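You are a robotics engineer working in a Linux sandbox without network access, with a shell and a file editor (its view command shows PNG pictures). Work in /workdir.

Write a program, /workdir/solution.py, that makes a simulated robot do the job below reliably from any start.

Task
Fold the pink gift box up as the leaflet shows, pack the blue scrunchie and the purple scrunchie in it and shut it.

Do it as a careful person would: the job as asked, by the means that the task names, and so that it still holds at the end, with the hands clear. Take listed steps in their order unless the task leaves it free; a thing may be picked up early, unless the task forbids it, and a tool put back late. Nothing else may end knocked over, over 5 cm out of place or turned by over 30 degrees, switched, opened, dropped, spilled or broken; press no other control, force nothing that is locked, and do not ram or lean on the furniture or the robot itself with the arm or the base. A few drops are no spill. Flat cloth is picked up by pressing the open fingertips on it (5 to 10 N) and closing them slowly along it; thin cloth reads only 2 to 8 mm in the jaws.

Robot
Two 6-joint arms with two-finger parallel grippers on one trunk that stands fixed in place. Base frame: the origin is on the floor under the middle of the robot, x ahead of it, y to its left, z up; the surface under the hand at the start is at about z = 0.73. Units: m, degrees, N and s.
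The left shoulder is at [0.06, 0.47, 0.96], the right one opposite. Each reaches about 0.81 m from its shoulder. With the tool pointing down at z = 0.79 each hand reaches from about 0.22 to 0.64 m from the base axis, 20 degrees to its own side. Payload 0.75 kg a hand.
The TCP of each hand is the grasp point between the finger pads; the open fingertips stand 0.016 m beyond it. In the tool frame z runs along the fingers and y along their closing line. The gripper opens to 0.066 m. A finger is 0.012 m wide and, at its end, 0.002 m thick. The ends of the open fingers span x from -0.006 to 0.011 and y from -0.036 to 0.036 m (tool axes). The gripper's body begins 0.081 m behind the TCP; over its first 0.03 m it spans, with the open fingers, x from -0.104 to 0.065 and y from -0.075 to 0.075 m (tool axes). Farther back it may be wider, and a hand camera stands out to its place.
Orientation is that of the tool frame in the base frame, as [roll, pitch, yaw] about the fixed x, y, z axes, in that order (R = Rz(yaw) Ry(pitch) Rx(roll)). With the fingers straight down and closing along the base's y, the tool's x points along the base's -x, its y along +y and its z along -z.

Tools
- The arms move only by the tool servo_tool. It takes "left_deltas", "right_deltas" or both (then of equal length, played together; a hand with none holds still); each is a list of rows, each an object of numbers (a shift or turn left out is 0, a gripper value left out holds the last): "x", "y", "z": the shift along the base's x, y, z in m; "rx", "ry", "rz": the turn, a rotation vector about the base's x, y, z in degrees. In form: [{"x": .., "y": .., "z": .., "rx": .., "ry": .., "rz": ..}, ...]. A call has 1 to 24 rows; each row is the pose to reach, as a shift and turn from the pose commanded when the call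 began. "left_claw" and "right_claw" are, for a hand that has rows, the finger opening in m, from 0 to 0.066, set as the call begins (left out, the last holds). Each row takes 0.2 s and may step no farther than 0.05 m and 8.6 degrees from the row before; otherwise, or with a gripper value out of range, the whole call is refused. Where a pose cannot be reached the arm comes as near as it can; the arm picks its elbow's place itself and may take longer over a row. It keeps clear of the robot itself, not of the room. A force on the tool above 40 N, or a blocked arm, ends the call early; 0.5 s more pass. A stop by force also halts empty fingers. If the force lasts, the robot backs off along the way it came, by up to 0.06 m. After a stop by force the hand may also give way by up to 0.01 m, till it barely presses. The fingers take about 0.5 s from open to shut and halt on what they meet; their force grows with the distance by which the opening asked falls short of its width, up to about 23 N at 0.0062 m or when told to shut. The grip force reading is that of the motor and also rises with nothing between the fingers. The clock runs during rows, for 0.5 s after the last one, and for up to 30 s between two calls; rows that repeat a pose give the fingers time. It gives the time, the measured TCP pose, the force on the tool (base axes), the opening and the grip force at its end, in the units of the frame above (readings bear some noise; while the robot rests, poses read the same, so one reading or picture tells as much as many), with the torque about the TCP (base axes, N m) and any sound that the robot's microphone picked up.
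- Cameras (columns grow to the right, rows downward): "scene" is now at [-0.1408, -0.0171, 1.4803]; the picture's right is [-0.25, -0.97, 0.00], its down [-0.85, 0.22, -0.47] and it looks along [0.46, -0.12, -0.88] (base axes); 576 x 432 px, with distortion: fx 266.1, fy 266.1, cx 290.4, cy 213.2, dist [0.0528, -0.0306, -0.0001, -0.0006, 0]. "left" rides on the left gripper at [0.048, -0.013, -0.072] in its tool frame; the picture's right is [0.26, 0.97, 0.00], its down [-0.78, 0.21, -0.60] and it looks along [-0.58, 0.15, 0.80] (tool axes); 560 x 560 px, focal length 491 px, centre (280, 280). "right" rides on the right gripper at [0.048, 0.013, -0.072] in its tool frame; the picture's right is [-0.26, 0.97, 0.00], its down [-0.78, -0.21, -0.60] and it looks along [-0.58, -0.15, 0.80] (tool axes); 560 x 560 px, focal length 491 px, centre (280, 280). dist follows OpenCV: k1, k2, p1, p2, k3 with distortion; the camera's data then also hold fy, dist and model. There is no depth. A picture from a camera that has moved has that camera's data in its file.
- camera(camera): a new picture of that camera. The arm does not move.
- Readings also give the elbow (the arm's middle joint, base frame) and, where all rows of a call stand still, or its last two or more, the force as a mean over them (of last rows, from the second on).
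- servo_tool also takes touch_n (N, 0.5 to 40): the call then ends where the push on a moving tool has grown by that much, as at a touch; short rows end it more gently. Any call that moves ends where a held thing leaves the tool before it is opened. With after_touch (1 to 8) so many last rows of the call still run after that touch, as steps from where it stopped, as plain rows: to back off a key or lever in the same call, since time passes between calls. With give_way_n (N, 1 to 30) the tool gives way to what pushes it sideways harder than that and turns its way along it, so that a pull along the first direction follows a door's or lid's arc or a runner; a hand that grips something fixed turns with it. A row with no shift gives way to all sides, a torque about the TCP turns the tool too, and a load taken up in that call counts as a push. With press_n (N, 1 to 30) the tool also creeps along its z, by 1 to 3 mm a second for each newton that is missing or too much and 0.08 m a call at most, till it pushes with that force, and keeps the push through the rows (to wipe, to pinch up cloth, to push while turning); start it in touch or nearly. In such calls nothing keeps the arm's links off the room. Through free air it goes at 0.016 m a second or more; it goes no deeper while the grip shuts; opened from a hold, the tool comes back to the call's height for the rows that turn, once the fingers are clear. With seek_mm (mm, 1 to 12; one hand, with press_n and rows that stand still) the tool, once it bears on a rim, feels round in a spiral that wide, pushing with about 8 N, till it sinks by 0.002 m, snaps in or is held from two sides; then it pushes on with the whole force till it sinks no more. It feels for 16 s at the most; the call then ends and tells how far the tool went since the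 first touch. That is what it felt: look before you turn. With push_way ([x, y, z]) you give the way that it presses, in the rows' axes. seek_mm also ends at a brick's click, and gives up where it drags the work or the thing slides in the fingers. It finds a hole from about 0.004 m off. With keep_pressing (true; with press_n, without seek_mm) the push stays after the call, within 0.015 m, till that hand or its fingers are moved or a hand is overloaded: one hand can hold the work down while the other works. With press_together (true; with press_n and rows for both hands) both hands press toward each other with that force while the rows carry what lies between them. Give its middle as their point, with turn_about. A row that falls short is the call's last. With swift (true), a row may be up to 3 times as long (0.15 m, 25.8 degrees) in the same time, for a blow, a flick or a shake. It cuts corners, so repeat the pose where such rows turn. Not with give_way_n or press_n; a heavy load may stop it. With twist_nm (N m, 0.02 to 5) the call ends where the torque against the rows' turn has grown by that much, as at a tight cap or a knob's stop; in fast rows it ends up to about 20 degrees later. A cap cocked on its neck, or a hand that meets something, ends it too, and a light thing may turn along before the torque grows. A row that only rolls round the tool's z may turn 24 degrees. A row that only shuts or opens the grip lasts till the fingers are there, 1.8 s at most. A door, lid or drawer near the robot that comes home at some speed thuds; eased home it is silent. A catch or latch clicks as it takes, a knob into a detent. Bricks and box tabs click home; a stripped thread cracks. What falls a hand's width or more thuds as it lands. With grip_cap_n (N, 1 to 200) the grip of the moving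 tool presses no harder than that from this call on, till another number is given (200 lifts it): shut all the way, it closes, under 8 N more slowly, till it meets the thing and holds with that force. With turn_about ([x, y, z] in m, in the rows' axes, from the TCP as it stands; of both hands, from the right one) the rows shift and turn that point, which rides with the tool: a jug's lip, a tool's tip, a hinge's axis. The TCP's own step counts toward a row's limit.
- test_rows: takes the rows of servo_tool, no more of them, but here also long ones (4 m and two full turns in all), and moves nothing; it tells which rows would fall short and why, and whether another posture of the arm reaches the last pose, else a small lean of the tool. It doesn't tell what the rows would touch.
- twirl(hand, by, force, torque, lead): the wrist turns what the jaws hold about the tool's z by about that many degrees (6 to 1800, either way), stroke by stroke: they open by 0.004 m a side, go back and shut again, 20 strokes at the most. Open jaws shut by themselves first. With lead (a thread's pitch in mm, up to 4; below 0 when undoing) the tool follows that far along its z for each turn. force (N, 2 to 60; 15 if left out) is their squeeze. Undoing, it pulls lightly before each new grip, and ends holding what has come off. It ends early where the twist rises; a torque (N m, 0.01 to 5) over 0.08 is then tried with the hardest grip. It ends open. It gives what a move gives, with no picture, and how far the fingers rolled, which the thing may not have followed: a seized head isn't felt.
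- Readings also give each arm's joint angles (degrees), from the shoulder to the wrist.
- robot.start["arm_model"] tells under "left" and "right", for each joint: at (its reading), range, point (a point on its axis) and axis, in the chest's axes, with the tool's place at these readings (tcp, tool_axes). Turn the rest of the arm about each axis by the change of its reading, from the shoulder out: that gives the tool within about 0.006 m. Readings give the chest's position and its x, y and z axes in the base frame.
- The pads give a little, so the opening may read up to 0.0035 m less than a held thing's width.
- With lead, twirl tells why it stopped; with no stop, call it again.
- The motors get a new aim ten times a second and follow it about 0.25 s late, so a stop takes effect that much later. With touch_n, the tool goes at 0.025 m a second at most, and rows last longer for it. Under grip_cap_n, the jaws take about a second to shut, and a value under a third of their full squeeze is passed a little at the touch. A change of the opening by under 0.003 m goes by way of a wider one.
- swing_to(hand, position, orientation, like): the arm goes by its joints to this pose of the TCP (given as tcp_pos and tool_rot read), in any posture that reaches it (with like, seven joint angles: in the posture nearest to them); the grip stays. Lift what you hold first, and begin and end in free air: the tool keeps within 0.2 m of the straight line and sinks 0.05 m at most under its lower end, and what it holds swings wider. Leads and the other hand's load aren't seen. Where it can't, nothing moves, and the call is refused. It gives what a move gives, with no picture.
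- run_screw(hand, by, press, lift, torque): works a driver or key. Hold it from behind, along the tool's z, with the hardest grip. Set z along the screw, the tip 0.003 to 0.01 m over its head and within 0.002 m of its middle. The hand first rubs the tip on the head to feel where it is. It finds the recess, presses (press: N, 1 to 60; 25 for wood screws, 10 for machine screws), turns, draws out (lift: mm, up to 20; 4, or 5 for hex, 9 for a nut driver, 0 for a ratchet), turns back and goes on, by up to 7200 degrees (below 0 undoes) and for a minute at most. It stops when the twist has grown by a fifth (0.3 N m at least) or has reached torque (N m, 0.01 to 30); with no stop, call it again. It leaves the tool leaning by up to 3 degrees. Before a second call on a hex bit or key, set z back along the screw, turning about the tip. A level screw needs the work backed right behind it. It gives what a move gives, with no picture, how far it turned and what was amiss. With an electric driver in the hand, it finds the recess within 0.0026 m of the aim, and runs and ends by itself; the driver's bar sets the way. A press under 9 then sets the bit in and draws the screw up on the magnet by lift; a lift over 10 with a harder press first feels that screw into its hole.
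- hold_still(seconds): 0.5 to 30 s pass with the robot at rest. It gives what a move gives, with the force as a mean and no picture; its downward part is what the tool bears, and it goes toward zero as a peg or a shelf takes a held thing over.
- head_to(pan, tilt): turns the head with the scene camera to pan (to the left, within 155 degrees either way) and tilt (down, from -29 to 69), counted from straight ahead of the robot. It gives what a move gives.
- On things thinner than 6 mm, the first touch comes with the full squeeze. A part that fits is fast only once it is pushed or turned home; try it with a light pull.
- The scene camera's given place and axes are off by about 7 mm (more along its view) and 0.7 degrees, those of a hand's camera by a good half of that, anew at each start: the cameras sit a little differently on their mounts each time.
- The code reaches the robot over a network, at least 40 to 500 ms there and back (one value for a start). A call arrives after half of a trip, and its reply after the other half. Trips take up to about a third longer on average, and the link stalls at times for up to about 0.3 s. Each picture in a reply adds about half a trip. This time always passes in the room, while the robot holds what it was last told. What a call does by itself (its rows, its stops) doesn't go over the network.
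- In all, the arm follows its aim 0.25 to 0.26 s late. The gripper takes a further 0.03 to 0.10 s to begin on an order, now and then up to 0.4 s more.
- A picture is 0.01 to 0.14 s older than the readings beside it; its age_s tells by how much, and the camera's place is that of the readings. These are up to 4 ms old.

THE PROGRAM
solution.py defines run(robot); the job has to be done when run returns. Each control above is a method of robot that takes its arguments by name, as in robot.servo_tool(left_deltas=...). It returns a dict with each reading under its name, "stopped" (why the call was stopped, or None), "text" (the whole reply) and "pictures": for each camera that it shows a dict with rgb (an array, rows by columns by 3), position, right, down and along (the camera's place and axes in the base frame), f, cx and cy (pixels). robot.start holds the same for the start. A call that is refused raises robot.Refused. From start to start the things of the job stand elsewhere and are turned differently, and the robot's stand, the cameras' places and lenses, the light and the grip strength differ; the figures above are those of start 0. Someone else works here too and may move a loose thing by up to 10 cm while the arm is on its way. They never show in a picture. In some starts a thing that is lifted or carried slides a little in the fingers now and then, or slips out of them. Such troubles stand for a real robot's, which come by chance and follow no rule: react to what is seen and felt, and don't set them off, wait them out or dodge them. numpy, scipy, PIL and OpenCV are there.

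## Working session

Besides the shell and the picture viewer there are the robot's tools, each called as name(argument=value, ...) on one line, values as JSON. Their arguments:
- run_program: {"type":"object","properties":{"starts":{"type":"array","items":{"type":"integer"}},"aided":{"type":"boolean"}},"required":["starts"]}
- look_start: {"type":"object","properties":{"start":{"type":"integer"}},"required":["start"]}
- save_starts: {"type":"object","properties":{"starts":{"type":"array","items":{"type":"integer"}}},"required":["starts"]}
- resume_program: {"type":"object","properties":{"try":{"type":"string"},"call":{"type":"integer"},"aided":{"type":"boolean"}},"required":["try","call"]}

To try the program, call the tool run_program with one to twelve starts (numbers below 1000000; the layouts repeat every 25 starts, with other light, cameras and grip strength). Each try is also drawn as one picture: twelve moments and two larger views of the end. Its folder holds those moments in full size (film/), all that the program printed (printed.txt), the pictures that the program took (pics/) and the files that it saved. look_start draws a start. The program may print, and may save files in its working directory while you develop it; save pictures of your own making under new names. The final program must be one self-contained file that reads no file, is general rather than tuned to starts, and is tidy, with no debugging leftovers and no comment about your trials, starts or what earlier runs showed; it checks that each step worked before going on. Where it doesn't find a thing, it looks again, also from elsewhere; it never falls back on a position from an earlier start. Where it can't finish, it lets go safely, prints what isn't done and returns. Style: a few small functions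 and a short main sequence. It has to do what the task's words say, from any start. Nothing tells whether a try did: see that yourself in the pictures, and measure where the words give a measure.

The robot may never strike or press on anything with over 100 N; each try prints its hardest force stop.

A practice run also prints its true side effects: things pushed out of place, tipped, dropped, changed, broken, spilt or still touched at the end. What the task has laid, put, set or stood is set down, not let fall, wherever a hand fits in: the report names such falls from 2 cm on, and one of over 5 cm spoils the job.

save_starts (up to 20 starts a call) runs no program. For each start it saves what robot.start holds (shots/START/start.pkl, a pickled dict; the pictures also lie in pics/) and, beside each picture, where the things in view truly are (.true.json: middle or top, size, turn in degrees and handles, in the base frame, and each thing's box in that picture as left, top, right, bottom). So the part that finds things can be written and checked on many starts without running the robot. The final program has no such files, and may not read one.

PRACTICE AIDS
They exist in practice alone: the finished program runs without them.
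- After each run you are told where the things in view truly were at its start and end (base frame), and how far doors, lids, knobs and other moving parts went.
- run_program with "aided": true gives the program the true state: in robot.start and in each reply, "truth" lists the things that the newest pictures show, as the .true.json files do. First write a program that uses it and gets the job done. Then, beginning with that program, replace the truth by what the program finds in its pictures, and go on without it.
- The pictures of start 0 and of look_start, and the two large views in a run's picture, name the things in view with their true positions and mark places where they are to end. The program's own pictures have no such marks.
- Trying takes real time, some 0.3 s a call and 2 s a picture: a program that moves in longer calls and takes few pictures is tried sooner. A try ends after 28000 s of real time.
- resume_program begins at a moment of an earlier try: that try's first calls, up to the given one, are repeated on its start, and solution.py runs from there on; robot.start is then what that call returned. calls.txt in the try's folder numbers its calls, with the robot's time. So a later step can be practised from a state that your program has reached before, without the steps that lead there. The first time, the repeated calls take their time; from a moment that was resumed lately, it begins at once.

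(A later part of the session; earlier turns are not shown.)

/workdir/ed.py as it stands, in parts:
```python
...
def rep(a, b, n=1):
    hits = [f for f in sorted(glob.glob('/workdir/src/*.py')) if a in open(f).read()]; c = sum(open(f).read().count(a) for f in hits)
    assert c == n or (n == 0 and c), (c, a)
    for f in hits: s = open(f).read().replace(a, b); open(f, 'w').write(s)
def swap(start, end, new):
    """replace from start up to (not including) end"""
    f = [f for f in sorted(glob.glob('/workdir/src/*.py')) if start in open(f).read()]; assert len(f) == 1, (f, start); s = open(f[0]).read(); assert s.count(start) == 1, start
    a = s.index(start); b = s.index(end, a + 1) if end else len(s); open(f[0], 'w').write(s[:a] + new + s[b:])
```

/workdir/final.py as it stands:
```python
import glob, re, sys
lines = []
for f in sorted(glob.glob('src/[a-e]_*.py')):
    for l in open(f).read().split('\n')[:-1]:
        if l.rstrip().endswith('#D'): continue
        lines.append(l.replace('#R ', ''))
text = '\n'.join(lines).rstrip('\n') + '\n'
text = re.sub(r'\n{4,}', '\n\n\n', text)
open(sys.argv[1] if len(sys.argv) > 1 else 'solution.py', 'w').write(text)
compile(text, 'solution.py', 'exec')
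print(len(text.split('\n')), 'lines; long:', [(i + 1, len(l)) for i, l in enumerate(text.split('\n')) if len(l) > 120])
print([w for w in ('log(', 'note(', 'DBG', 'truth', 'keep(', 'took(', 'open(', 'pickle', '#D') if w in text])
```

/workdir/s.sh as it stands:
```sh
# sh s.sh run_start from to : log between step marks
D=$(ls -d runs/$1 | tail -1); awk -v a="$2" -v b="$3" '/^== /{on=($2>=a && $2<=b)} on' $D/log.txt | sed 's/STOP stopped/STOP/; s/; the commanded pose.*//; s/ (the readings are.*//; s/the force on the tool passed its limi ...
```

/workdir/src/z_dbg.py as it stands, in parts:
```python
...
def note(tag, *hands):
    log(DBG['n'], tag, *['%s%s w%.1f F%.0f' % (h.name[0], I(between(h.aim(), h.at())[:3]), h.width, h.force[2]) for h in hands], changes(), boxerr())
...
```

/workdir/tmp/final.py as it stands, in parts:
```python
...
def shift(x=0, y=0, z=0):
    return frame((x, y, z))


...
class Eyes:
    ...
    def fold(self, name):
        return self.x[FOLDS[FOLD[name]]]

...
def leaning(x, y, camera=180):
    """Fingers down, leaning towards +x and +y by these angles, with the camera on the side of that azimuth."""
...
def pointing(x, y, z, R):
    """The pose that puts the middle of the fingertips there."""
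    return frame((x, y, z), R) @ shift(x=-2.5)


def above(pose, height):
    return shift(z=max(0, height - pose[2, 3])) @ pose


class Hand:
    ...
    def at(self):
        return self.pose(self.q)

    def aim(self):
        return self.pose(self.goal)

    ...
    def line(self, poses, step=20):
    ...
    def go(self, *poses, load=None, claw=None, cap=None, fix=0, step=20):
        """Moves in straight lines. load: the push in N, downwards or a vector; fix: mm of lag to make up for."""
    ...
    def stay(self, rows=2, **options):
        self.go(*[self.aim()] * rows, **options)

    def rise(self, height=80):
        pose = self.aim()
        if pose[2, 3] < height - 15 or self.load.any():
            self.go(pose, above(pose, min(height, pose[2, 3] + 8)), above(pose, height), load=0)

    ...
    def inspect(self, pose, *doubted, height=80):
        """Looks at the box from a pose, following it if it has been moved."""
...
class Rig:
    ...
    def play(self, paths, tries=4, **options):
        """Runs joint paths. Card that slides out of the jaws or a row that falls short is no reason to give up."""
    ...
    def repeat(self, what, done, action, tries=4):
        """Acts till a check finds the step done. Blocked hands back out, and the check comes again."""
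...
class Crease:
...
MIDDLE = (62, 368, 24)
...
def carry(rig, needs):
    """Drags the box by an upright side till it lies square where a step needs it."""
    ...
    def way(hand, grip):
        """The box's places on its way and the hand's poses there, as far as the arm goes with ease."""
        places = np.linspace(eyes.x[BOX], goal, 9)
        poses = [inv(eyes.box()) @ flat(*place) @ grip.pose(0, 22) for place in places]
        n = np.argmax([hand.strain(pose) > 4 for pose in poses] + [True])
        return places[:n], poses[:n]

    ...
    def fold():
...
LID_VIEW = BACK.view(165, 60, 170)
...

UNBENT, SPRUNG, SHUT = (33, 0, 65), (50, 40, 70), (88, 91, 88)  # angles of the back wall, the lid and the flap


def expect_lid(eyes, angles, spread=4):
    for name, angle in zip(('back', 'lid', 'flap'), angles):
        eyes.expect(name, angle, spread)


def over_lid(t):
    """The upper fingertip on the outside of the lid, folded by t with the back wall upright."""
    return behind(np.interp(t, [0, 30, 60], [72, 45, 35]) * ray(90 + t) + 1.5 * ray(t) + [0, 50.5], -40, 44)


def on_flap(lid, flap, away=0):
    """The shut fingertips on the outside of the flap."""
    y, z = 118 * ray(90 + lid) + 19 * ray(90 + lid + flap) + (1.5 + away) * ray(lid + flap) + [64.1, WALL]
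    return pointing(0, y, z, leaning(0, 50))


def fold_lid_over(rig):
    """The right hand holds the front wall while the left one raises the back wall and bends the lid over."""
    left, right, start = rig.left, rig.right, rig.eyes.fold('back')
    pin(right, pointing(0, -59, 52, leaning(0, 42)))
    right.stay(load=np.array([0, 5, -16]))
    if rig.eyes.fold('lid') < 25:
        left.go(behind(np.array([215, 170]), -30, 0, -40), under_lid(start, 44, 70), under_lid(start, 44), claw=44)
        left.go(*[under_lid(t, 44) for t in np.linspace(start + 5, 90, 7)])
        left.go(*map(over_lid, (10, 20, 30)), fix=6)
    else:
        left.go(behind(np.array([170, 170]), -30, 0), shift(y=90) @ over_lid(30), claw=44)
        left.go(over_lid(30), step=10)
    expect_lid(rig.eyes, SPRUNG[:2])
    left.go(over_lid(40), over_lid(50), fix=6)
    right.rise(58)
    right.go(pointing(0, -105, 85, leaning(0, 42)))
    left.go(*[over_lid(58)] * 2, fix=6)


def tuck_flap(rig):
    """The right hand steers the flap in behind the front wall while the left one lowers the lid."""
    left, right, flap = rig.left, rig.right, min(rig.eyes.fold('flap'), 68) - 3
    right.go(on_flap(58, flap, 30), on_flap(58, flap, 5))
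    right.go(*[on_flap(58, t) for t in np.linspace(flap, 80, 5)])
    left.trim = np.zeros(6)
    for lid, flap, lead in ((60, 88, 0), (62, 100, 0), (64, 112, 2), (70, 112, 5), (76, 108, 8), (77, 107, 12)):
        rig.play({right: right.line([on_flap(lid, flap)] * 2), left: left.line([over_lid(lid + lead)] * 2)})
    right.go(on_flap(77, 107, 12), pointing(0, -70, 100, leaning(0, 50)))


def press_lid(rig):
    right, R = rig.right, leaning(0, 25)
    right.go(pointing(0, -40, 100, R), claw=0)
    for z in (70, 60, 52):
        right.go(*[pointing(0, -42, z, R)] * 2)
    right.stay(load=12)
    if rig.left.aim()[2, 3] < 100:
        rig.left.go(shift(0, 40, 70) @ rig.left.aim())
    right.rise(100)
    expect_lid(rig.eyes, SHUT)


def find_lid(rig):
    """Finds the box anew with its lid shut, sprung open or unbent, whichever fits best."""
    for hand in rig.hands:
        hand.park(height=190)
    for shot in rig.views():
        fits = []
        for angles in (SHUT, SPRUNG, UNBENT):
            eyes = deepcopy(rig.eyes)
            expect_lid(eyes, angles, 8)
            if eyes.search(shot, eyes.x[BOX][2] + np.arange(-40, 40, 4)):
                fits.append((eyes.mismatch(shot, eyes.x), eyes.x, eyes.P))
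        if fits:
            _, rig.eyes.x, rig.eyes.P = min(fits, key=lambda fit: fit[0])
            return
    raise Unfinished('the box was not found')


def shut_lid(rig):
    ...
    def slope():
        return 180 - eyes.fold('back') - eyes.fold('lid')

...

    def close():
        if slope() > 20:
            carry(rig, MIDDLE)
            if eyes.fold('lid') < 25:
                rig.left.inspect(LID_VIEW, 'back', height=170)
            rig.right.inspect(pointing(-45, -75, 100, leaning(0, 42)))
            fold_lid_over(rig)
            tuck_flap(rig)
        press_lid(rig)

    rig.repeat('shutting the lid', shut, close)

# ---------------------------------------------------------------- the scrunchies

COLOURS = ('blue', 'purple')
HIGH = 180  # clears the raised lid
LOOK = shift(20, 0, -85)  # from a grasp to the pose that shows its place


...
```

```bash
cd /workdir; for r in 40003 40014; do echo "#### $r"; sh s.sh 069_start$r 10 11; done; echo "#### 40028"; sh s.sh 069_start40028 10 11
```

```text
#### 40003
== 10 the lid call 555
557 look l [43 17 1] j[-1 -0 -1] [378 -45 1] err[-6 3 1] back:31/34 nbe:87/95 
559 look r [86 0 6] j[2 -3 -1] [377 -44 1] err[-7 4 1] nbe:87/95 
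563 pin r[2 -0 1] w0.0 F16  wall[6 -4 0]
566  upright l[0 1 0] w44.0 F2 r[1 1 1] w0.0 F14 lid=6 back=86 wall[6 -3 0]
567  bent l[2 -1 3] w44.2 F6 r[1 1 1] w0.0 F14 lid=26 back=91 wall[6 -3 0]
568  over l[1 -1 3] w44.4 F8 r[1 1 1] w0.0 F14 lid=45 wall[6 -3 0]
570  off l[1 -1 2] w44.4 F7 r[1 1 -1] w0.0 F-6  wall[6 -4 0]
571  58 l[0 -1 2] w44.6 F8 r[1 0 -1] w0.0 F-6 lid=55 wall[6 -4 0]
573  flap l[0 -1 1] w44.4 F7 r[1 -1 1] w0.0 F4 flap=76 wall[6 -4 0]
574  tuck l[1 -2 3] w44.2 F-2 r[1 0 2] w0.0 F3 flap=83 wall[6 -4 0]
575  tuck l[1 -3 4] w44.2 F4 r[1 -1 1] w0.0 F4 lid=59 flap=89 wall[6 -3 0]
576  tuck l[0 -2 5] w44.4 F6 r[1 -1 2] w0.0 F5 flap=97 wall[6 -3 0]
577  tuck l[1 -2 6] w44.6 F9 r[2 -2 1] w0.0 F3 lid=67 wall[6 -3 0]
578  tuck l[1 -2 10] w44.8 F13 r[4 -2 4] w0.0 F4  wall[6 -3 0]
579  tuck l[3 -3 13] w45.0 F16 r[4 -2 3] w0.0 F6  wall[8 -5 0]
582  press l[4 -5 13] w45.0 F12 r[4 10 18] w0.0 F16  wall[8 -6 0]
583  press l[4 -5 13] w45.0 F11 r[7 13 27] w0.0 F23  wall[9 -7 0]
584  press l[4 -5 13] w45.0 F11 r[8 15 34] w0.0 F26  wall[9 -7 0]
585  pressed l[4 -5 13] w45.2 F10 r[8 15 34] w0.0 F30  wall[9 -7 0]
592 BADLOOK r [0 102 9] j[-1 1 0] [377 -44 1] err[31 109 1] back:88/91 lid:91/64 flap:88/75 nbe:87/94 top=83 lid=64 flap=75
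  lid fit 1777 (358, 0, 16) [ 341.7 -185.2    1.3] [47, 43, 73]
599 look r [63 0 0] j[-1 -3 -0] [342 -183 2] err[-4 6 1] nfe:82/90 nbe:87/94 lid=40 back=50
drag right 1 9
602  pinch r[-1 -1 1] w2.0 F1  wall[4 -7 1]
607 look r [69 0 0] j[0 -2 0] [378 -40 2] err[-7 7 1] nfe:82/90 nbe:87/94 
609 look r [100 0 1] j[-0 1 1] [378 -40 2] err[-7 7 1] nfe:82/90 nbe:87/94 
613 pin r[2 1 3] w0.0 F15  wall[5 -8 0]
616  bent l[1 -0 -1] w44.0 F4 r[2 2 3] w0.0 F12 lid=46 back=79 wall[5 -7 0]
617  over l[1 -1 4] w44.4 F6 r[2 2 3] w0.0 F13 lid=59 wall[5 -7 0]
619  off l[1 -2 3] w44.2 F5 r[0 1 -1] w0.0 F-7  wall[5 -7 0]
620  58 l[1 -1 2] w44.4 F6 r[-1 -0 -0] w0.0 F-6 lid=64 back=83 wall[5 -7 0]
622  flap l[1 -1 2] w44.4 F4 r[1 -0 2] w0.0 F5  wall[5 -7 0]
623  tuck l[1 -2 3] w44.2 F5 r[0 -0 1] w0.0 F4 flap=78 wall[5 -7 0]
624  tuck l[1 -2 3] w44.2 F6 r[1 -1 1] w0.0 F4 lid=67 nbe=91 flap=84 fbe=90 wall[5 -7 0]
625  tuck l[1 -2 4] w44.2 F8 r[1 -1 0] w0.0 F5 flap=95 wall[5 -7 0]
626  tuck l[1 -3 5] w44.4 F9 r[2 -2 0] w0.0 F3 lid=73 wall[5 -7 0]
627  tuck l[1 -3 6] w44.8 F9 r[2 -2 1] w0.0 F4 lid=80 back=86 wall[5 -7 0]
628  tuck l[1 -4 6] w44.8 F8 r[1 -1 0] w0.0 F3 lid=85 flap=92 wall[5 -7 0]
631  press l[1 -4 5] w44.8 F7 r[-1 1 2] w0.0 F4  wall[5 -7 0]
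632  press l[1 -4 4] w44.4 F5 r[1 -1 2] w0.0 F4 lid=89 wall[5 -7 0]
633  press l[1 -3 2] w44.2 F3 r[1 -1 2] w0.0 F6 lid=93 flap=87 wall[5 -7 0]
634  pressed l[1 -3 2] w44.2 F4 r[-2 -4 -5] w0.0 F8 back=90 wall[3 -8 0]
641 look r [125 0 0] j[1 0 -0] [378 -41 2] err[-5 6 1] back:87/88 lid:93/94 nfe:82/90 
645 END  wall[5 -7 0]
#### 40014
== 10 the lid call 538
540 look l [59 4 0] j[0 1 -0] [371 -49 -1] err[2 -1 0] back:33/34 nfe:82/90 
542 look r [87 0 2] j[-0 -3 -2] [371 -49 -1] err[2 -1 -0] 
546 pin r[3 -1 1] w0.0 F16  wall[-2 1 0]
549  upright l[-0 1 -0] w44.3 F3 r[3 0 1] w0.0 F16 lid=6 back=86 wall[-2 2 0]
550  bent l[1 -1 4] w44.6 F6 r[3 1 0] w0.0 F15 lid=27 back=91 wall[-2 2 0]
551  over l[1 -1 2] w45.0 F7 r[3 1 0] w0.0 F15 lid=47 wall[-2 2 0]
553  off l[1 -2 1] w44.6 F6 r[2 -0 -0] w0.0 F-6  wall[-2 2 0]
554  58 l[1 -2 4] w45.0 F7 r[1 -1 -0] w0.0 F-6 lid=53 wall[-2 1 0]
556  flap l[1 -1 3] w45.0 F5 r[2 -1 1] w0.0 F3 flap=81 wall[-2 1 0]
557  tuck l[1 -2 4] w44.6 F-4 r[2 1 2] w0.0 F5 flap=88 wall[-2 1 0]
558  tuck l[1 -2 5] w44.6 F5 r[2 -1 0] w0.0 F5 lid=57 flap=92 wall[-2 3 0]
559  tuck l[1 -1 6] w44.6 F7 r[2 -1 -1] w0.0 F4 flap=100 wall[-2 3 0]
560  tuck l[2 -1 6] w45.7 F10 r[1 -2 -2] w0.0 F2 lid=67 wall[-2 3 0]
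561  tuck l[2 -1 10] w46.1 F13 r[2 -2 0] w0.0 F4  wall[-1 2 0]
562  tuck l[3 -2 13] w46.1 F15 r[3 -3 -0] w0.0 F5  wall[-1 1 0]
565  press l[4 -4 13] w46.1 F12 r[5 10 18] w0.0 F17 flap=97 wall[0 -1 0]
566  press l[4 -4 13] w46.1 F12 r[7 12 26] w0.0 F24  wall[0 -1 0]
567  press l[4 -4 13] w46.1 F12 r[9 15 33] w0.0 F27  wall[0 -1 0]
568  pressed l[4 -4 12] w46.1 F10 r[9 15 33] w0.0 F34 lid=70 wall[0 -1 0]
575 BADLOOK r [0 93 12] j[0 1 1] [371 -49 -1] err[33 76 -8] back:88/76 lid:91/54 flap:88/73 inner=98 lid=54 flap=73 back=76
  lid fit 2213 (274, 43, 3) [ 341.7 -139.1    9.2] [55, 117, 88]
  lid fit 1780 (354, 1, 15) [ 342.6 -145.6    8.4] [47, 44, 72]
582 look r [77 0 0] j[-2 -1 -0] [343 -145 9] err[1 -1 0] nfe:82/90 lid=40 back=50
drag right 1 9
585  pinch r[-1 1 0] w2.2 F-0 lid=47 flap=99 back=43 wall[-3 -0 1]
590 look r [88 0 0] j[-0 -1 0] [379 -41 1] err[1 -0 0] nfe:82/90 lid=40 flap=73
592 look r [93 0 0] j[-0 -0 -0] [379 -41 1] err[1 0 0] 
596 pin r[3 -1 1] w0.0 F14  wall[-1 0 0]
599  bent l[0 1 -1] w44.3 F4 r[3 1 1] w0.0 F13 lid=47 back=78 wall[-1 1 0]
600  over l[0 -2 4] w44.6 F6 r[3 1 1] w0.0 F13 lid=59 back=82 wall[-1 1 0]
602  off l[0 -3 5] w44.3 F5 r[0 0 1] w0.0 F-5  wall[-1 0 0]
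603  58 l[1 -2 3] w44.6 F5 r[-0 -1 1] w0.0 F-5 lid=65 wall[-1 0 0]
605  flap l[1 -1 2] w45.0 F5 r[1 0 0] w0.0 F4  wall[-1 0 0]
606  tuck l[1 -1 3] w44.6 F2 r[1 1 1] w0.0 F4 flap=76 back=84 wall[-1 0 0]
607  tuck l[1 -1 3] w44.6 F4 r[2 0 -0] w0.0 F4 lid=68 flap=84 nbe=90 wall[-0 1 0]
608  tuck l[1 -0 3] w44.6 F7 r[2 -1 -0] w0.0 F4 flap=90 fbe=90 wall[-0 1 0]
609  tuck l[1 -1 4] w45.4 F9 r[2 -2 -1] w0.0 F3 lid=75 wall[-0 1 0]
610  tuck l[2 -3 10] w46.4 F14 r[4 -2 2] w0.0 F6 lid=70 flap=96 back=90 wall[-0 1 0]
611  tuck l[2 -3 12] w46.8 F16 r[4 -3 1] w0.0 F5  wall[-0 1 0]
614  press l[3 -5 12] w46.8 F13 r[5 9 18] w0.0 F17  wall[1 -0 0]
615  press l[3 -5 12] w46.8 F12 r[6 12 27] w0.0 F22  wall[1 -1 0]
616  press l[3 -5 12] w46.8 F12 r[8 14 34] w0.0 F28  wall[1 -1 0]
617  pressed l[3 -5 12] w46.8 F12 r[8 14 34] w0.0 F33 top=84 wall[1 -1 0]
624 BADLOOK r [49 99 11] j[0 0 0] [379 -41 1] err[28 78 -7] back:88/75 lid:91/56 flap:88/73 inner=94 lid=56 flap=73 back=75
  lid fit 2183 (272, 40, 3) [ 351.8 -123.7   10.6] [56, 116, 88]
  lid fit 1787 (354, 1, 0) [ 353.7 -131.5   10.5] [47, 45, 72]
631 look r [83 4 0] j[-2 1 -0] [355 -132 11] err[3 -2 -0] lid=41 back=50
drag right -1 9
634  pinch r[1 1 1] w2.2 F3  wall[-3 1 1]
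639 look r [81 6 0] j[-1 -3 0] [384 -40 -2] err[2 -2 1] 
641 look r [92 0 0] j[0 -1 -0] [384 -39 -3] err[2 -1 0] 
645 pin r[3 -0 1] w0.0 F15  wall[-3 1 0]
648  bent l[0 1 -0] w44.3 F3 r[3 1 1] w0.0 F13 lid=48 back=78 wall[-3 1 0]
649  over l[1 -2 5] w44.6 F8 r[3 1 1] w0.0 F12 lid=60 back=81 wall[-3 1 0]
651  off l[1 -3 5] w44.3 F7 r[2 -0 -0] w0.0 F-5  wall[-3 1 0]
652  58 l[1 -4 10] w42.8 F15 r[1 -1 -1] w0.0 F-6 lid=56 back=84 wall[-3 1 0]
654  flap l[2 -4 10] w42.8 F13 r[2 -0 -0] w0.0 F4 flap=84 wall[-2 -0 0]
655  tuck l[2 -5 12] w43.9 F2 r[2 0 0] w0.0 F3 flap=88 wall[-2 -0 0]
656  tuck l[2 -5 13] w43.6 F12 r[2 -0 0] w0.0 F4 flap=96 wall[-2 -0 0]
657  tuck l[2 -5 15] w42.8 F14 r[2 0 -0] w0.0 F3 flap=105 back=88 wall[-2 -0 0]
658  tuck l[3 -6 21] w42.8 F20 r[3 -2 -1] w0.0 F5 lid=59 back=90 wall[-2 -1 0]
659  tuck l[5 -8 26] w42.5 F23 r[1 -2 -2] w0.0 F4 lid=48 flap=74 wall[1 -4 0]
660  tuck l[6 -9 29] w42.1 F25 r[1 -2 -4] w0.0 F4  wall[2 -5 0]
663  press l[6 -2 9] w45.0 F8 r[2 -5 -3] w0.0 F4 lid=88 flap=108 back=87 nw=91 wall[2 -0 20]
664  press l[7 -1 6] w45.4 F4 r[3 -6 -2] w0.0 F6 flap=105 wall[3 2 12]
665  press l[7 0 5] w45.4 F4 r[4 -7 -2] w0.0 F7  wall[4 2 2]
666  pressed l[7 1 5] w45.0 F3 r[3 -7 -4] w0.0 F11 flap=100 wall[4 3 0]
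673 look r [97 0 7] j[-1 -9 -1] [386 -31 -3] err[-2 -2 -0] back:89/86 lid:79/82 lid=82 flap=93
675  press l[-2 1 -1] w44.6 F-1 r[-1 0 1] w0.0 F4  wall[2 2 0]
676  press l[-2 1 -1] w44.6 F-2 r[-1 -1 0] w0.0 F4 lid=89 flap=90 wall[2 2 0]
677  press l[-2 1 -1] w44.6 F-2 r[-1 -1 0] w0.0 F4 lid=92 flap=87 wall[2 2 0]
678  pressed l[-2 1 -1] w44.6 F-2 r[-3 -4 -7] w0.0 F8 back=90 wall[0 2 0]
683 look r [124 0 0] j[-1 -0 0] [388 -30 -4] err[1 -1 -1] back:89/88 lid:90/94 
687 END  wall[0 1 0]
#### 40028
== 10 the lid call 550
552 look l [43 15 1] j[-1 1 -1] [373 -44 0] err[-4 1 0] back:31/34 nfe:82/90 nbe:86/95 
554 look r [90 1 2] j[2 -2 0] [373 -43 0] err[-4 2 0] nfe:82/90 nbe:86/95 
558 pin r[4 -1 1] w0.0 F16  wall[4 -3 0]
561  upright l[1 1 1] w44.2 F3 r[3 0 1] w0.0 F12 lid=6 back=86 wall[3 -2 0]
562  bent l[2 -0 5] w44.4 F6 r[3 0 1] w0.0 F12 lid=27 back=91 wall[3 -2 0]
563  over l[1 -0 1] w44.6 F8 r[3 0 1] w0.0 F12 lid=49 wall[3 -2 0]
565  off l[1 -1 0] w44.4 F7 r[1 2 -1] w0.0 F-6  wall[3 -2 0]
566  58 l[1 -1 2] w44.6 F7 r[0 1 -1] w0.0 F-6 lid=56 wall[3 -2 0]
568  flap l[1 -1 2] w44.4 F7 r[1 -0 1] w0.0 F5 flap=75 wall[3 -2 0]
569  tuck l[2 -1 4] w44.2 F-4 r[1 0 3] w0.0 F4 flap=83 wall[3 -3 0]
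570  tuck l[3 -2 4] w44.6 F7 r[2 -0 1] w0.0 F4 lid=60 flap=87 wall[4 0 0]
571  tuck l[3 -1 5] w44.6 F7 r[2 -1 1] w0.0 F5 flap=95 wall[4 0 0]
572  tuck l[3 -0 6] w44.9 F9 r[3 -1 1] w0.0 F3 lid=67 flap=99 wall[4 -1 0]
573  tuck l[4 -1 8] w45.1 F11 r[3 -1 0] w0.0 F4 lid=73 wall[4 -2 0]
574  tuck l[5 -1 9] w45.5 F12 r[2 -2 -1] w0.0 F3  wall[5 -3 0]
577  press l[5 -2 6] w44.9 F7 r[0 1 1] w0.0 F5 lid=80 wall[5 -4 0]
578  press l[4 -1 4] w44.4 F4 r[1 1 1] w0.0 F4 lid=86 flap=93 wall[5 -4 0]
579  press l[4 -1 3] w44.4 F4 r[1 0 1] w0.0 F4 lid=90 flap=90 wall[5 -5 0]
580  pressed l[3 -2 3] w44.2 F4 r[-2 -2 -5] w0.0 F6 lid=93 wall[2 -7 0]
587 look r [95 0 0] j[0 3 0] [372 -45 -0] err[-4 5 1] back:88/88 lid:91/92 nfe:82/90 nbe=91 back=88 fbe=92
591 END  wall[4 -5 0]
```

```bash
cd /workdir && cat > tmp/e3.py <<'EOF'
from ed import *
swap("    right.rise(58)\n", "def find_lid(rig):", '''    right.rise(58)
    right.go(BEFORE_FLAP)
    note(' off', left, right)  #D


def tuck_flap(rig, push):
    """The right hand steers the flap in behind the front wall, with that many mm to spare, as the lid comes down."""
    left, right, flap = rig.left, rig.right, min(rig.eyes.fold('flap'), 68) - 3
    left.go(*[over_lid(58)] * 2, fix=6)
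    note(' 58', left, right)  #D
    right.go(on_flap(58, flap, 30), on_flap(58, flap, 5))
    right.go(*[on_flap(58, t) for t in np.linspace(flap, 80, 5)])
    note(' flap', left, right)  #D
    left.trim = np.zeros(6)
    for lid, flap, lead in ((60, 88, 0), (62, 100, 0), (64, 112, 2), (70, 112, 5), (76, 108, 8), (77, 107, 12)):
        pose = on_flap(lid, flap, -push * min(1, (lid - 58) / 12))
        rig.play({right: right.line([pose] * 2), left: left.line([over_lid(lid + lead)] * 2)})
        note(' tuck', left, right)  #D
    right.go(on_flap(77, 107, 12), pointing(0, -70, 100, leaning(0, 50)))


def press_lid(rig):
    """Presses the lid home, or backs off if it does not give way. Tells whether it is down."""
    right, R = rig.right, leaning(0, 25)
    right.go(pointing(0, -40, 100, R), claw=0)
    for z in (70, 60, 52):
        right.go(*[pointing(0, -42, z, R)] * 2)
        note(' press', rig.left, right)  #D
        if right.at()[2, 3] > z + 10:
            right.go(pointing(0, -42, 108, R), above(BEFORE_FLAP, 108), BEFORE_FLAP)
            return False
    right.stay(load=12)
    note(' pressed', rig.left, right)  #D
    return True


''')
swap("    def close():\n", "    rig.repeat('shutting the lid'", '''    def close():
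        if slope() > 20:
            carry(rig, MIDDLE)
            if eyes.fold('lid') < 25:
                rig.left.inspect(LID_VIEW, 'back', height=170)
            rig.right.inspect(pointing(-45, -75, 100, leaning(0, 42)))
            fold_lid_over(rig)
            for push in (5, 7, 9):
                tuck_flap(rig, push)
                if press_lid(rig):
                    break
            rig.left.go(shift(0, 40, 70) @ rig.left.aim())
        else:
            press_lid(rig)
        rig.right.rise(100)
        expect_lid(eyes, SHUT)

''')
rep('''  # angles of the back wall, the lid and the flap
''', '''  # angles of the back wall, the lid and the flap
BEFORE_FLAP = pointing(0, -105, 85, leaning(0, 42))
''')
EOF
PYTHONPATH=. python3 tmp/e3.py; python3 final.py tmp/final.py; python3 tmp/unused.py tmp/final.py; sed -i 's/abs(v - DBG\[.shown.\].get(n, 0)) >= 2.5/abs(v - DBG["shown"].get(n, 0)) >= (1 if n in ("lid", "flap") else 2.5)/' src/z_dbg.py; python3 build.py runs/069_start40014/mark10.pkl -n; sed -i 's/for push in (5, 7, 9)/for push in (-2, 5, 7)/' solution.py; grep -n "for push in" solution.py
```

```text
1652 lines; long: []
['log(']
unused defs ['run', '__init__']
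unused names ['_']
unused attrs []
undefined []
in slopes {'self'}
in rows {'self'}
resume at call 538
1456:            for push in (-2, 5, 7):
```

```bash
cd /workdir && ls && ls runs | tail -20 && sed -n 1,200p src/e_job.py
```

```text
an1.py
an2.py
an3.py
an4.py
an5.py
b.sh
ba.py
ba2.py
body.py
build.py
dev.py
e.py
e_027.py
e_030.py
e_main.py
ed.py
final.py
flat.py
kin.py
l.sh
lib0.py
mk.sh
mock.py
mock2.py
mont.py
mot.py
o.sh
ops.py
opt.py
opt2.py
pics
rect0.py
runs
s.sh
shots
solution.py
src
start0
t1.py
tips.py
tmp
v.sh
067_start312
067_start315
067_start317
067_start318
067_start320
067_start322
068_start123452
068_start31337
068_start40003
068_start423
068_start500014
068_start51248
068_start65019
068_start7010
068_start88024
068_start999001
069_start40003
069_start40014
069_start40028
069_start40053
# ---------------------------------------------------------------- the scrunchies

COLOURS = ('blue', 'purple')
HIGH = 180  # clears the raised lid
LOOK = shift(20, 0, -85)  # from a grasp to the pose that shows its place


def find_scrunchie(rig, colour):
    for shot in rig.views():
        place = rig.eyes.scrunchie(shot, colour)
        log('scene', colour, place, truth_of(rig, colour + ' scrunchie'))  #D
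        if place is not None:
            return place
    raise Unfinished('the %s scrunchie was not found' % colour)


def around(hand, place, z, azimuth, lean):
    """The open jaws round a place on the table, leaning towards that azimuth."""
    R = rotm(EZ * azimuth) @ leaning(lean, 0)
    return inv(hand.eyes.box()) @ frame((*place, z + 5 * sin(lean)), R) @ shift(x=-2.5)


def reaching(hand, place, z):
    """The plainest grasp that is in reach and keeps the gripper over the table and clear of the box."""
    box, card = hand.eyes.box(), KDTree(placed(hand.eyes.panels()))
    out = place - SHOULDER[hand.name][:2]

    def cost(turn, lean):
        grasp = around(hand, place, z, atan(out[1], out[0]) + turn, lean)
        body = np.vstack([apply(box @ grasp @ shift(z=-back), BODY) for back in (0, 40, 85)])
        overhang = np.abs(body[:, 1]).max() + 32 - hand.rig.ends[hand.name]
        strain = hand.strain(grasp) + hand.strain(grasp @ LOOK)
        crowding = 55 - card.query(body)[0].min()
        return 5 * strain + max(0, overhang) + 2 * max(0, crowding) + abs(lean - 20) / 4 + abs(turn) / 10

    turn, lean = min(product(range(-90, 91, 15), range(0, 51, 10)), key=lambda way: cost(*way))
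    log('  reaching', hand.name, place, turn, lean, round(cost(turn, lean)))  #D
    return around(hand, place, z, atan(out[1], out[0]) + turn, lean)


def pick(rig, colour, place):
    """Tries to take a scrunchie between the fingers of the nearer hand; gives that hand if it has it."""
    hand = rig.left if place[1] > rig.eyes.x[BOX][1] else rig.right
    for _ in range(3):
        grasp = reaching(hand, place, 3)
        hand.travel(grasp @ LOOK, OPEN, HIGH)
        hand.stay()
        seen = rig.eyes.scrunchie(rig.shoot(hand.name), colour)
        log(hand.name, colour, seen)  #D
        if seen is None or norm(seen - place) < 15:
            break
        place = seen
    if seen is not None:
        grasp = reaching(hand, seen, 3)
        hand.go(grasp @ shift(z=-35), grasp @ shift(z=-20))
        hand.go(grasp, grasp, step=8)
        hand.stay(6, claw=0, cap=14)
        hand.go(grasp @ shift(z=-40), step=10)
        note(' lifted', hand)  #D
        if hand.width > 8:
            return hand
    hand.park(height=HIGH)


def set_down(hand, pose):
    hand.travel(above(pose, 70), height=HIGH)
    if hand.width > 8:
        hand.go(pose, pose, step=12)
        hand.stay(3, claw=min(OPEN, max(hand.width + 8, 62)))
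        note(' set down', hand)  #D
    hand.stay(1, cap=FULL_GRIP)
    hand.park(height=HIGH)


def in_the_way(rig, places):
    """Which places the blank would sweep over or the fingers would need."""
    outline = cv2.convexHull(POINTS[:, :2].astype(np.float32))
    benches = [bench(rig, needs) for needs in EDGE_WORK.values()]
    boxes = [(flat(*place), 55) for place in benches]
    boxes += [(flat(*place), 36) for goal in benches for place in np.linspace(rig.eyes.x[BOX], goal, 5)[1:-1]]
    return np.array([any(cv2.pointPolygonTest(outline, apply(inv(box), (*p, 0))[:2].tolist(), True) > -margin
                         for box, margin in boxes) for p in places])


def free_spot(rig, place):
    """The nearest bare bit of table that is out of the way and well off the leaflet."""
    shot = rig.shoot('scene')
    table, places = rig.eyes.table_view(shot, shot.table)
    pink = rig.eyes.table_view(shot, shot.pink)[0] > 0.9
    table = (table > 0.5) | (norm(places - place, axis=2) < 45)
    leaflet = pink & (places[..., 0] > rig.eyes.x[BOX][0] + 225)
    room = [4 * cv2.distanceTransform(m.astype(np.uint8), cv2.DIST_L2, 5) for m in (table, ~leaflet)]
    name = 'left' if place[1] > 0 else 'right'
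    in_reach = (places[..., 0] > 290) & (norm(places - SHOULDER[name][:2], axis=2) < 620)
    spots = places[(room[0] > 50) & (room[1] > 125) & in_reach]
    cramped = rig.ends[name] - np.abs(spots[:, 1]) < 115
    spots = spots[np.argsort(norm(spots - place, axis=1) + 300 * cramped)][::3]
    spots = spots[~in_the_way(rig, spots) & ~in_the_way(rig, spots - [0, 10 * np.sign(place[1])])]
    return spots[0] if len(spots) else None


def clear_away(rig, colour):
    """Moves a scrunchie aside if the folding needs its place."""
    move = {}

    def clear():
        place = find_scrunchie(rig, colour)
        move.update(place=place, spot=free_spot(rig, place) if in_the_way(rig, [place])[0] else None)
        log('clear', colour, move)  #D
        return move['spot'] is None

    def shift_aside():
        hand = pick(rig, colour, move['place'])
        if hand:
            set_down(hand, reaching(hand, move['spot'], 4))

    rig.repeat('moving the %s scrunchie aside' % colour, clear, shift_aside, 5)


def pack(rig):
    places = {}

    def inside(colour):
        return apply(inv(rig.eyes.box()), (*places[colour], 0))

    def loose():
        return [colour for colour in COLOURS if (np.abs(inside(colour)[:2]) > [75, 50]).any()]

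    def packed():
        for hand in rig.hands:
            hand.park(height=HIGH)
        rig.find_box()
        places.update({colour: find_scrunchie(rig, colour) for colour in COLOURS})
        return not loose()

    def put_in():
        hand = pick(rig, loose()[0], places[loose()[0]])
        if hand:
            half, azimuth, lean = (-1, -90, 20) if hand is rig.left else (1, 0, 10)
            for colour in set(COLOURS) - set(loose()):
                half = -np.sign(inside(colour)[0])
            place = apply(rig.eyes.box(), (35 * half, 3, 0))[:2]
            set_down(hand, around(hand, place, CARD + 5, rig.eyes.x[BOX][2] + azimuth, lean))

    rig.repeat('packing the scrunchies', packed, put_in, 9)


# ---------------------------------------------------------------- the job

def survey(rig):
    """Finds the blank and the table's edge; mirrors the world if the lid lies to the right."""
    for way in (-1, 1):
        for hand in rig.hands:
            hand.park()
        rig.eyes.x[BOX] = bench(rig, MIDDLE)
        shot = rig.find_box(180)
        if cos(rig.eyes.x[BOX][2]) > 0:
            break
        rig.orient(way)
    bare, places = rig.eyes.table_view(shot, shot.table | shot.pink)
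    edges = [places[np.argmax(column > 0.5), 0, 0] for column in np.where(places[..., 0] > 200, bare, 0)[:, 100:230].T]
    rig.edge = np.clip(np.percentile(edges, 35), 200, 310)
    across = places[0, binary_opening(bare[int(rig.edge / 4) + 4:][:20].mean(0) > 0.5, iterations=4), 1]
    rig.ends = {'left': across.max(initial=280), 'right': -across.min(initial=-280)}
    log('edge', rig.edge, rig.ends)  #D
    calibrate(rig.left, 1)
    calibrate(rig.right, -1)


def calibrate(hand, end):
    """Looks at the blank from several sides to learn the errors of an arm and its camera."""
    eyes, shots = hand.eyes, []
    views = ((-50, 130, 0, -10, 180), (-20, 170, 0, -20, 110), (-70, 60, 5, -35, 160), (0, 130, -15, -10, 200),
             (-60, 150, 0, -20, 130), (-40, 100, 0, -25, 170))
    for x, y, lean_x, lean_y, camera in views:
        R = rotm(-EZ * eyes.x[BOX][2]) @ leaning(lean_x, end * lean_y, end * camera)
        shots.append(hand.inspect(pointing(x, end * y + 40, 110, R), height=110))
        if len(shots) > 3 and eyes.see_fingers(shots):
            log('fingers', eyes.last[0], eyes.last[1].ravel(), eyes.x[JOINTS[hand.name]], eyes.x[MOUNT[hand.name]])  #D
            return hand.park()
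    raise Unfinished('the fingertips could not be made out')


def clear_table(rig):
    for colour in COLOURS:
        clear_away(rig, colour)


def fold_sides(rig):
    """The first side is folded where the blank lies; it then serves as a handle."""
    s, end = min(product(SIDES, (-1, 1)), key=lambda way: side_strain(rig, *way))
    log('first', s, end, [round(side_strain(rig, s, e)) for s in SIDES for e in (-1, 1)])  #D
    fold_side(rig, s, end)
    fold_side(rig, -s, -1, EDGE_WORK[-s])


def fold_ears(rig):
    for s in (1, -1):
        for end in (-1, 1):
            fold_ear(rig, s, end)
```

resume_program(try="069_start40014", call=538, aided=true)

```text
start 40014: the program ran to its end; ended at 1006 s after 54 calls; force stops 0; side effects: none; picture: runs/070_start40014/film.png
truly, at the start (base frame, m): pink gift box middle [0.367, -0.076, 0.731], turned 165.0 degrees; blue scrunchie middle [0.441, 0.239, 0.739], turned 97.0 degrees; pink gift box inside top [0.366, -0.078, 0.733], turned 165.0 degrees; purple scrunchie middle [0.391, -0.401, 0.739], turned 6.0 degrees; pink gift box inner wall middle [0.405, 0.063, 0.731], turned to -0.0 degrees (shut 90.0, open 0.0); pink gift box wall top middle [0.398, 0.036, 0.731], turned to -0.0 degrees (shut 90.0, open 0.0); pink gift box right front ear middle [0.284, 0.04, 0.731], turned to -0.0 degrees (shut 90.0, open 0.0); pink gift box front wall middle [0.39, 0.01, 0.731], turned to -0.0 degrees (shut 90.0, open 0.0); pink gift box right side middle [0.26, -0.047, 0.731], turned to -0.0 degrees (shut 90.0, open 0.0); pink gift box left front ear middle [0.498, -0.019, 0.731], turned to -0.0 degrees (shut 90.0, open 0.0); pink gift box lid middle [0.321, -0.242, 0.731], turned to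 -0.0 degrees (shut 90.0, open 0.0); pink gift box left lid wing middle [0.417, -0.271, 0.731], turned to 0.0 degrees (shut 90.0, open 0.0); pink gift box lid flap middle [0.3, -0.318, 0.731], turned to 0.0 degrees (shut 90.0, open 0.0); pink gift box back wall middle [0.343, -0.162, 0.731], turned to -0.0 degrees (shut 90.0, open 0.0); pink gift box left back ear middle [0.45, -0.19, 0.731], turned to 0.0 degrees (shut 90.0, open 0.0); pink gift box left side middle [0.474, -0.105, 0.731], turned to -0.0 degrees (shut 90.0, open 0.0)
truly, at the end (base frame, m): pink gift box middle [0.372, 0.051, 0.731], turned -178.0 degrees; blue shorts middle [0.301, 0.521, 0.748], its own corners (two of the hem, then the upper outer ends) [[0.313, 0.638, 0.76], [0.301, 0.49, 0.731], [0.29, 0.564, 0.732], [0.353, 0.592, 0.766]], the middle of its top edge [0.347, 0.614, 0.732], 30% lying open; pink gift box wall top middle [0.37, 0.112, 0.781], turned to 77.0 degrees (shut 90.0, open 0.0); folded blue shorts middle [0.549, 0.523, 0.753], turned -89.0 degrees; pink gift box front wall middle [0.37, 0.115, 0.756], turned to 89.6 degrees (shut 90.0, open 0.0); folded blue shorts middle [0.538, 0.512, 0.737], turned -91.0 degrees; pink gift box inner wall middle [0.37, 0.108, 0.758], turned to 102.0 degrees (shut 90.0, open 0.0); pink gift box lid flap middle [0.37, 0.104, 0.758], turned to 86.1 degrees (shut 90.0, open 0.0); pink gift box right side middle [0.285, 0.049, 0.756], turned to 89.8 degrees (shut 90.0, open 0.0); pink gift box right lid wing middle [0.291, 0.044, 0.761], turned to 93.1 degrees (shut 90.0, open 0.0); pink gift box lid middle [0.372, 0.044, 0.779], turned to 93.6 degrees (shut 90.0, open 0.0); pink gift box left lid wing middle [0.453, 0.049, 0.761], turned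 to 93.3 degrees (shut 90.0, open 0.0); pink gift box left side middle [0.458, 0.053, 0.756], turned to 91.4 degrees (shut 90.0, open 0.0); leaflet middle [0.628, -0.155, 0.863], turned -101.0 degrees; pink gift box back wall middle [0.373, -0.014, 0.756], turned to 87.5 degrees (shut 90.0, open 0.0)
truly, parts that move: pink gift box inner wall turns from 90 (shut) to 0 (open) degrees: -0 at the start, -0 to 154.9 on the way, 102 at the end; pink gift box wall top turns from 90 (shut) to 0 (open) degrees: -0 at the start, -0.2 to 83.2 on the way, 77 at the end; pink gift box right front ear turns from 90 (shut) to 0 (open) degrees: -0 at the start, -72.9 to 172 on the way, 89.6 at the end; pink gift box front wall turns from 90 (shut) to 0 (open) degrees: -0 at the start, -0.3 to 90.6 on the way, 89.6 at the end; pink gift box right side turns from 90 (shut) to 0 (open) degrees: -0 at the start, -0 to 159.9 on the way, 89.8 at the end; pink gift box left front ear turns from 90 (shut) to 0 (open) degrees: -0 at the start, -77 to 172 on the way, 89.6 at the end; pink gift box lid turns from 90 (shut) to 0 (open) degrees: -0 at the start, -0.1 to 93.6 on the way, 93.6 at the end; pink gift box left lid wing turns from 90 (shut) to 0 (open) degrees: 0 at the start, 0 to 172 on the way, 93.3 at the end
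```

```bash
cd /workdir && grep -n "def tuck_flap" -B60 -A130 src/d_fold.py
```

```text
500-
501-LID_VIEW = BACK.view(165, 60, 170)
502-
503-
504-def fold_back(rig):
505-    def raised():
506-        rig.left.inspect(LID_VIEW, 'back', height=170)
507-        return rig.eyes.fold('back') > 27
508-
509-    def fold():
510-        if pin(rig.right, ON_BASE):
511-            rig.left.inspect(LID_VIEW, height=170)
512-        lift_back(rig) if rig.eyes.fold('back') < 11 else raise_back(rig, rig.eyes.fold('back'))
513-
514-    rig.repeat('raising the back wall', raised, fold, 5)
515-    rig.right.rise()
516-
517-
518-UNBENT, SPRUNG, SHUT = (33, 0, 65), (50, 40, 70), (88, 91, 88)  # angles of the back wall, the lid and the flap
519-BEFORE_FLAP = pointing(0, -105, 85, leaning(0, 42))
520-
521-
522-def expect_lid(eyes, angles, spread=4):
523-    for name, angle in zip(('back', 'lid', 'flap'), angles):
524-        eyes.expect(name, angle, spread)
525-
526-
527-def over_lid(t):
528-    """The upper fingertip on the outside of the lid, folded by t with the back wall upright."""
529-    return behind(np.interp(t, [0, 30, 60], [72, 45, 35]) * ray(90 + t) + 1.5 * ray(t) + [0, 50.5], -40, 44)
530-
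531-
532-def on_flap(lid, flap, away=0):
533-    """The shut fingertips on the outside of the flap."""
534-    y, z = 118 * ray(90 + lid) + 19 * ray(90 + lid + flap) + (1.5 + away) * ray(lid + flap) + [64.1, WALL]
535-    return pointing(0, y, z, leaning(0, 50))
536-
537-
538-def fold_lid_over(rig):
539-    """The right hand holds the front wall while the left one raises the back wall and bends the lid over."""
540-    left, right, start = rig.left, rig.right, rig.eyes.fold('back')
541-    pin(right, pointing(0, -59, 52, leaning(0, 42)))
542-    right.stay(load=np.array([0, 5, -16]))
543-    if rig.eyes.fold('lid') < 25:
544-        left.go(behind(np.array([215, 170]), -30, 0, -40), under_lid(start, 44, 70), under_lid(start, 44), claw=44)
545-        left.go(*[under_lid(t, 44) for t in np.linspace(start + 5, 90, 7)])
546-        note(' upright', left, right)  #D
547-        left.go(*map(over_lid, (10, 20, 30)), fix=6)
548-    else:
549-        left.go(behind(np.array([170, 170]), -30, 0), shift(y=90) @ over_lid(30), claw=44)
550-        left.go(over_lid(30), step=10)
551-    expect_lid(rig.eyes, SPRUNG[:2])
552-    note(' bent', left, right)  #D
553-    left.go(over_lid(40), over_lid(50), fix=6)
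554-    note(' over', left, right)  #D
555-    right.rise(58)
556-    right.go(BEFORE_FLAP)
557-    note(' off', left, right)  #D
558-
559-
560:def tuck_flap(rig, push):
561-    """The right hand steers the flap in behind the front wall, with that many mm to spare, as the lid comes down."""
562-    left, right, flap = rig.left, rig.right, min(rig.eyes.fold('flap'), 68) - 3
563-    left.go(*[over_lid(58)] * 2, fix=6)
564-    note(' 58', left, right)  #D
565-    right.go(on_flap(58, flap, 30), on_flap(58, flap, 5))
566-    right.go(*[on_flap(58, t) for t in np.linspace(flap, 80, 5)])
567-    note(' flap', left, right)  #D
568-    left.trim = np.zeros(6)
569-    for lid, flap, lead in ((60, 88, 0), (62, 100, 0), (64, 112, 2), (70, 112, 5), (76, 108, 8), (77, 107, 12)):
570-        pose = on_flap(lid, flap, -push * min(1, (lid - 58) / 12))
571-        rig.play({right: right.line([pose] * 2), left: left.line([over_lid(lid + lead)] * 2)})
572-        note(' tuck', left, right)  #D
573-    right.go(on_flap(77, 107, 12), pointing(0, -70, 100, leaning(0, 50)))
574-
575-
576-def press_lid(rig):
577-    """Presses the lid home, or backs off if it does not give way. Tells whether it is down."""
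578-    right, R = rig.right, leaning(0, 25)
579-    right.go(pointing(0, -40, 100, R), claw=0)
580-    for z in (70, 60, 52):
581-        right.go(*[pointing(0, -42, z, R)] * 2)
582-        note(' press', rig.left, right)  #D
583-        if right.at()[2, 3] > z + 10:
584-            right.go(pointing(0, -42, 108, R), above(BEFORE_FLAP, 108), BEFORE_FLAP)
585-            return False
586-    right.stay(load=12)
587-    note(' pressed', rig.left, right)  #D
588-    return True
589-
590-
591-def find_lid(rig):
592-    """Finds the box anew with its lid shut, sprung open or unbent, whichever fits best."""
593-    for hand in rig.hands:
594-        hand.park(height=190)
595-    for shot in rig.views():
596-        fits = []
597-        for angles in (SHUT, SPRUNG, UNBENT):
598-            eyes = deepcopy(rig.eyes)
599-            expect_lid(eyes, angles, 8)
600-            if eyes.search(shot, eyes.x[BOX][2] + np.arange(-40, 40, 4)):
601-                fits.append((eyes.mismatch(shot, eyes.x), eyes.x, eyes.P))
602-                log('  lid fit', fits[-1][0], eyes.last, eyes.x[BOX], [round(eyes.fold(n)) for n in ('back', 'lid', 'flap')])  #D
603-        if fits:
604-            _, rig.eyes.x, rig.eyes.P = min(fits, key=lambda fit: fit[0])
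605-            return
606-    raise Unfinished('the box was not found')
607-
608-
609-def shut_lid(rig):
610-    eyes, front_view = rig.eyes, pointing(-50, -95, 110, leaning(0, 36))
611-
612-    def slope():
613-        return 180 - eyes.fold('back') - eyes.fold('lid')
614-
615-    def shut():
616-        if slope() > 20:
617-            return False
618-        rig.right.travel(front_view, OPEN)
619-        rig.left.park(height=170)
620-        rig.take(rig.robot.hold_still(seconds=4))
621-        shot = rig.shoot('right')
622-        keep(rig, ('lid',)); aim = rig.right.aim()  #D
623-        seen = eyes.see(shot, ['lid'])
624-        seen_log(rig.right, seen, aim, ('lid', 'back'))  #D
625-        good, bad = eyes.agreement(shot, eyes.x)
626-        if not seen or bad > 0.12 * good or slope() > 16:
627-            find_lid(rig)
628-        return slope() < 5
629-
630-    def close():
631-        if slope() > 20:
632-            carry(rig, MIDDLE)
633-            if eyes.fold('lid') < 25:
634-                rig.left.inspect(LID_VIEW, 'back', height=170)
635-            rig.right.inspect(pointing(-45, -75, 100, leaning(0, 42)))
636-            fold_lid_over(rig)
637-            for push in (5, 7, 9):
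638-                tuck_flap(rig, push)
639-                if press_lid(rig):
640-                    break
641-            rig.left.go(shift(0, 40, 70) @ rig.left.aim())
642-        else:
643-            press_lid(rig)
644-        rig.right.rise(100)
645-        expect_lid(eyes, SHUT)
646-
647-    rig.repeat('shutting the lid', shut, close)
648-
```

```bash
cd /workdir && cat s.sh; cat runs/070_start40014/printed.txt | cut -c1-330 | tail -70
```

```text
# sh s.sh run_start from to : log between step marks
D=$(ls -d runs/$1 | tail -1); awk -v a="$2" -v b="$3" '/^== /{on=($2>=a && $2<=b)} on' $D/log.txt | sed 's/STOP stopped/STOP/; s/; the commanded pose.*//; s/ (the readings are.*//; s/the force on the tool passed its limit/force/; s/the held thing left the tool/left/; s/ hand)/)/; s/jump /j/; s/ sd[0-9.]*//' | cut -c1-130
```

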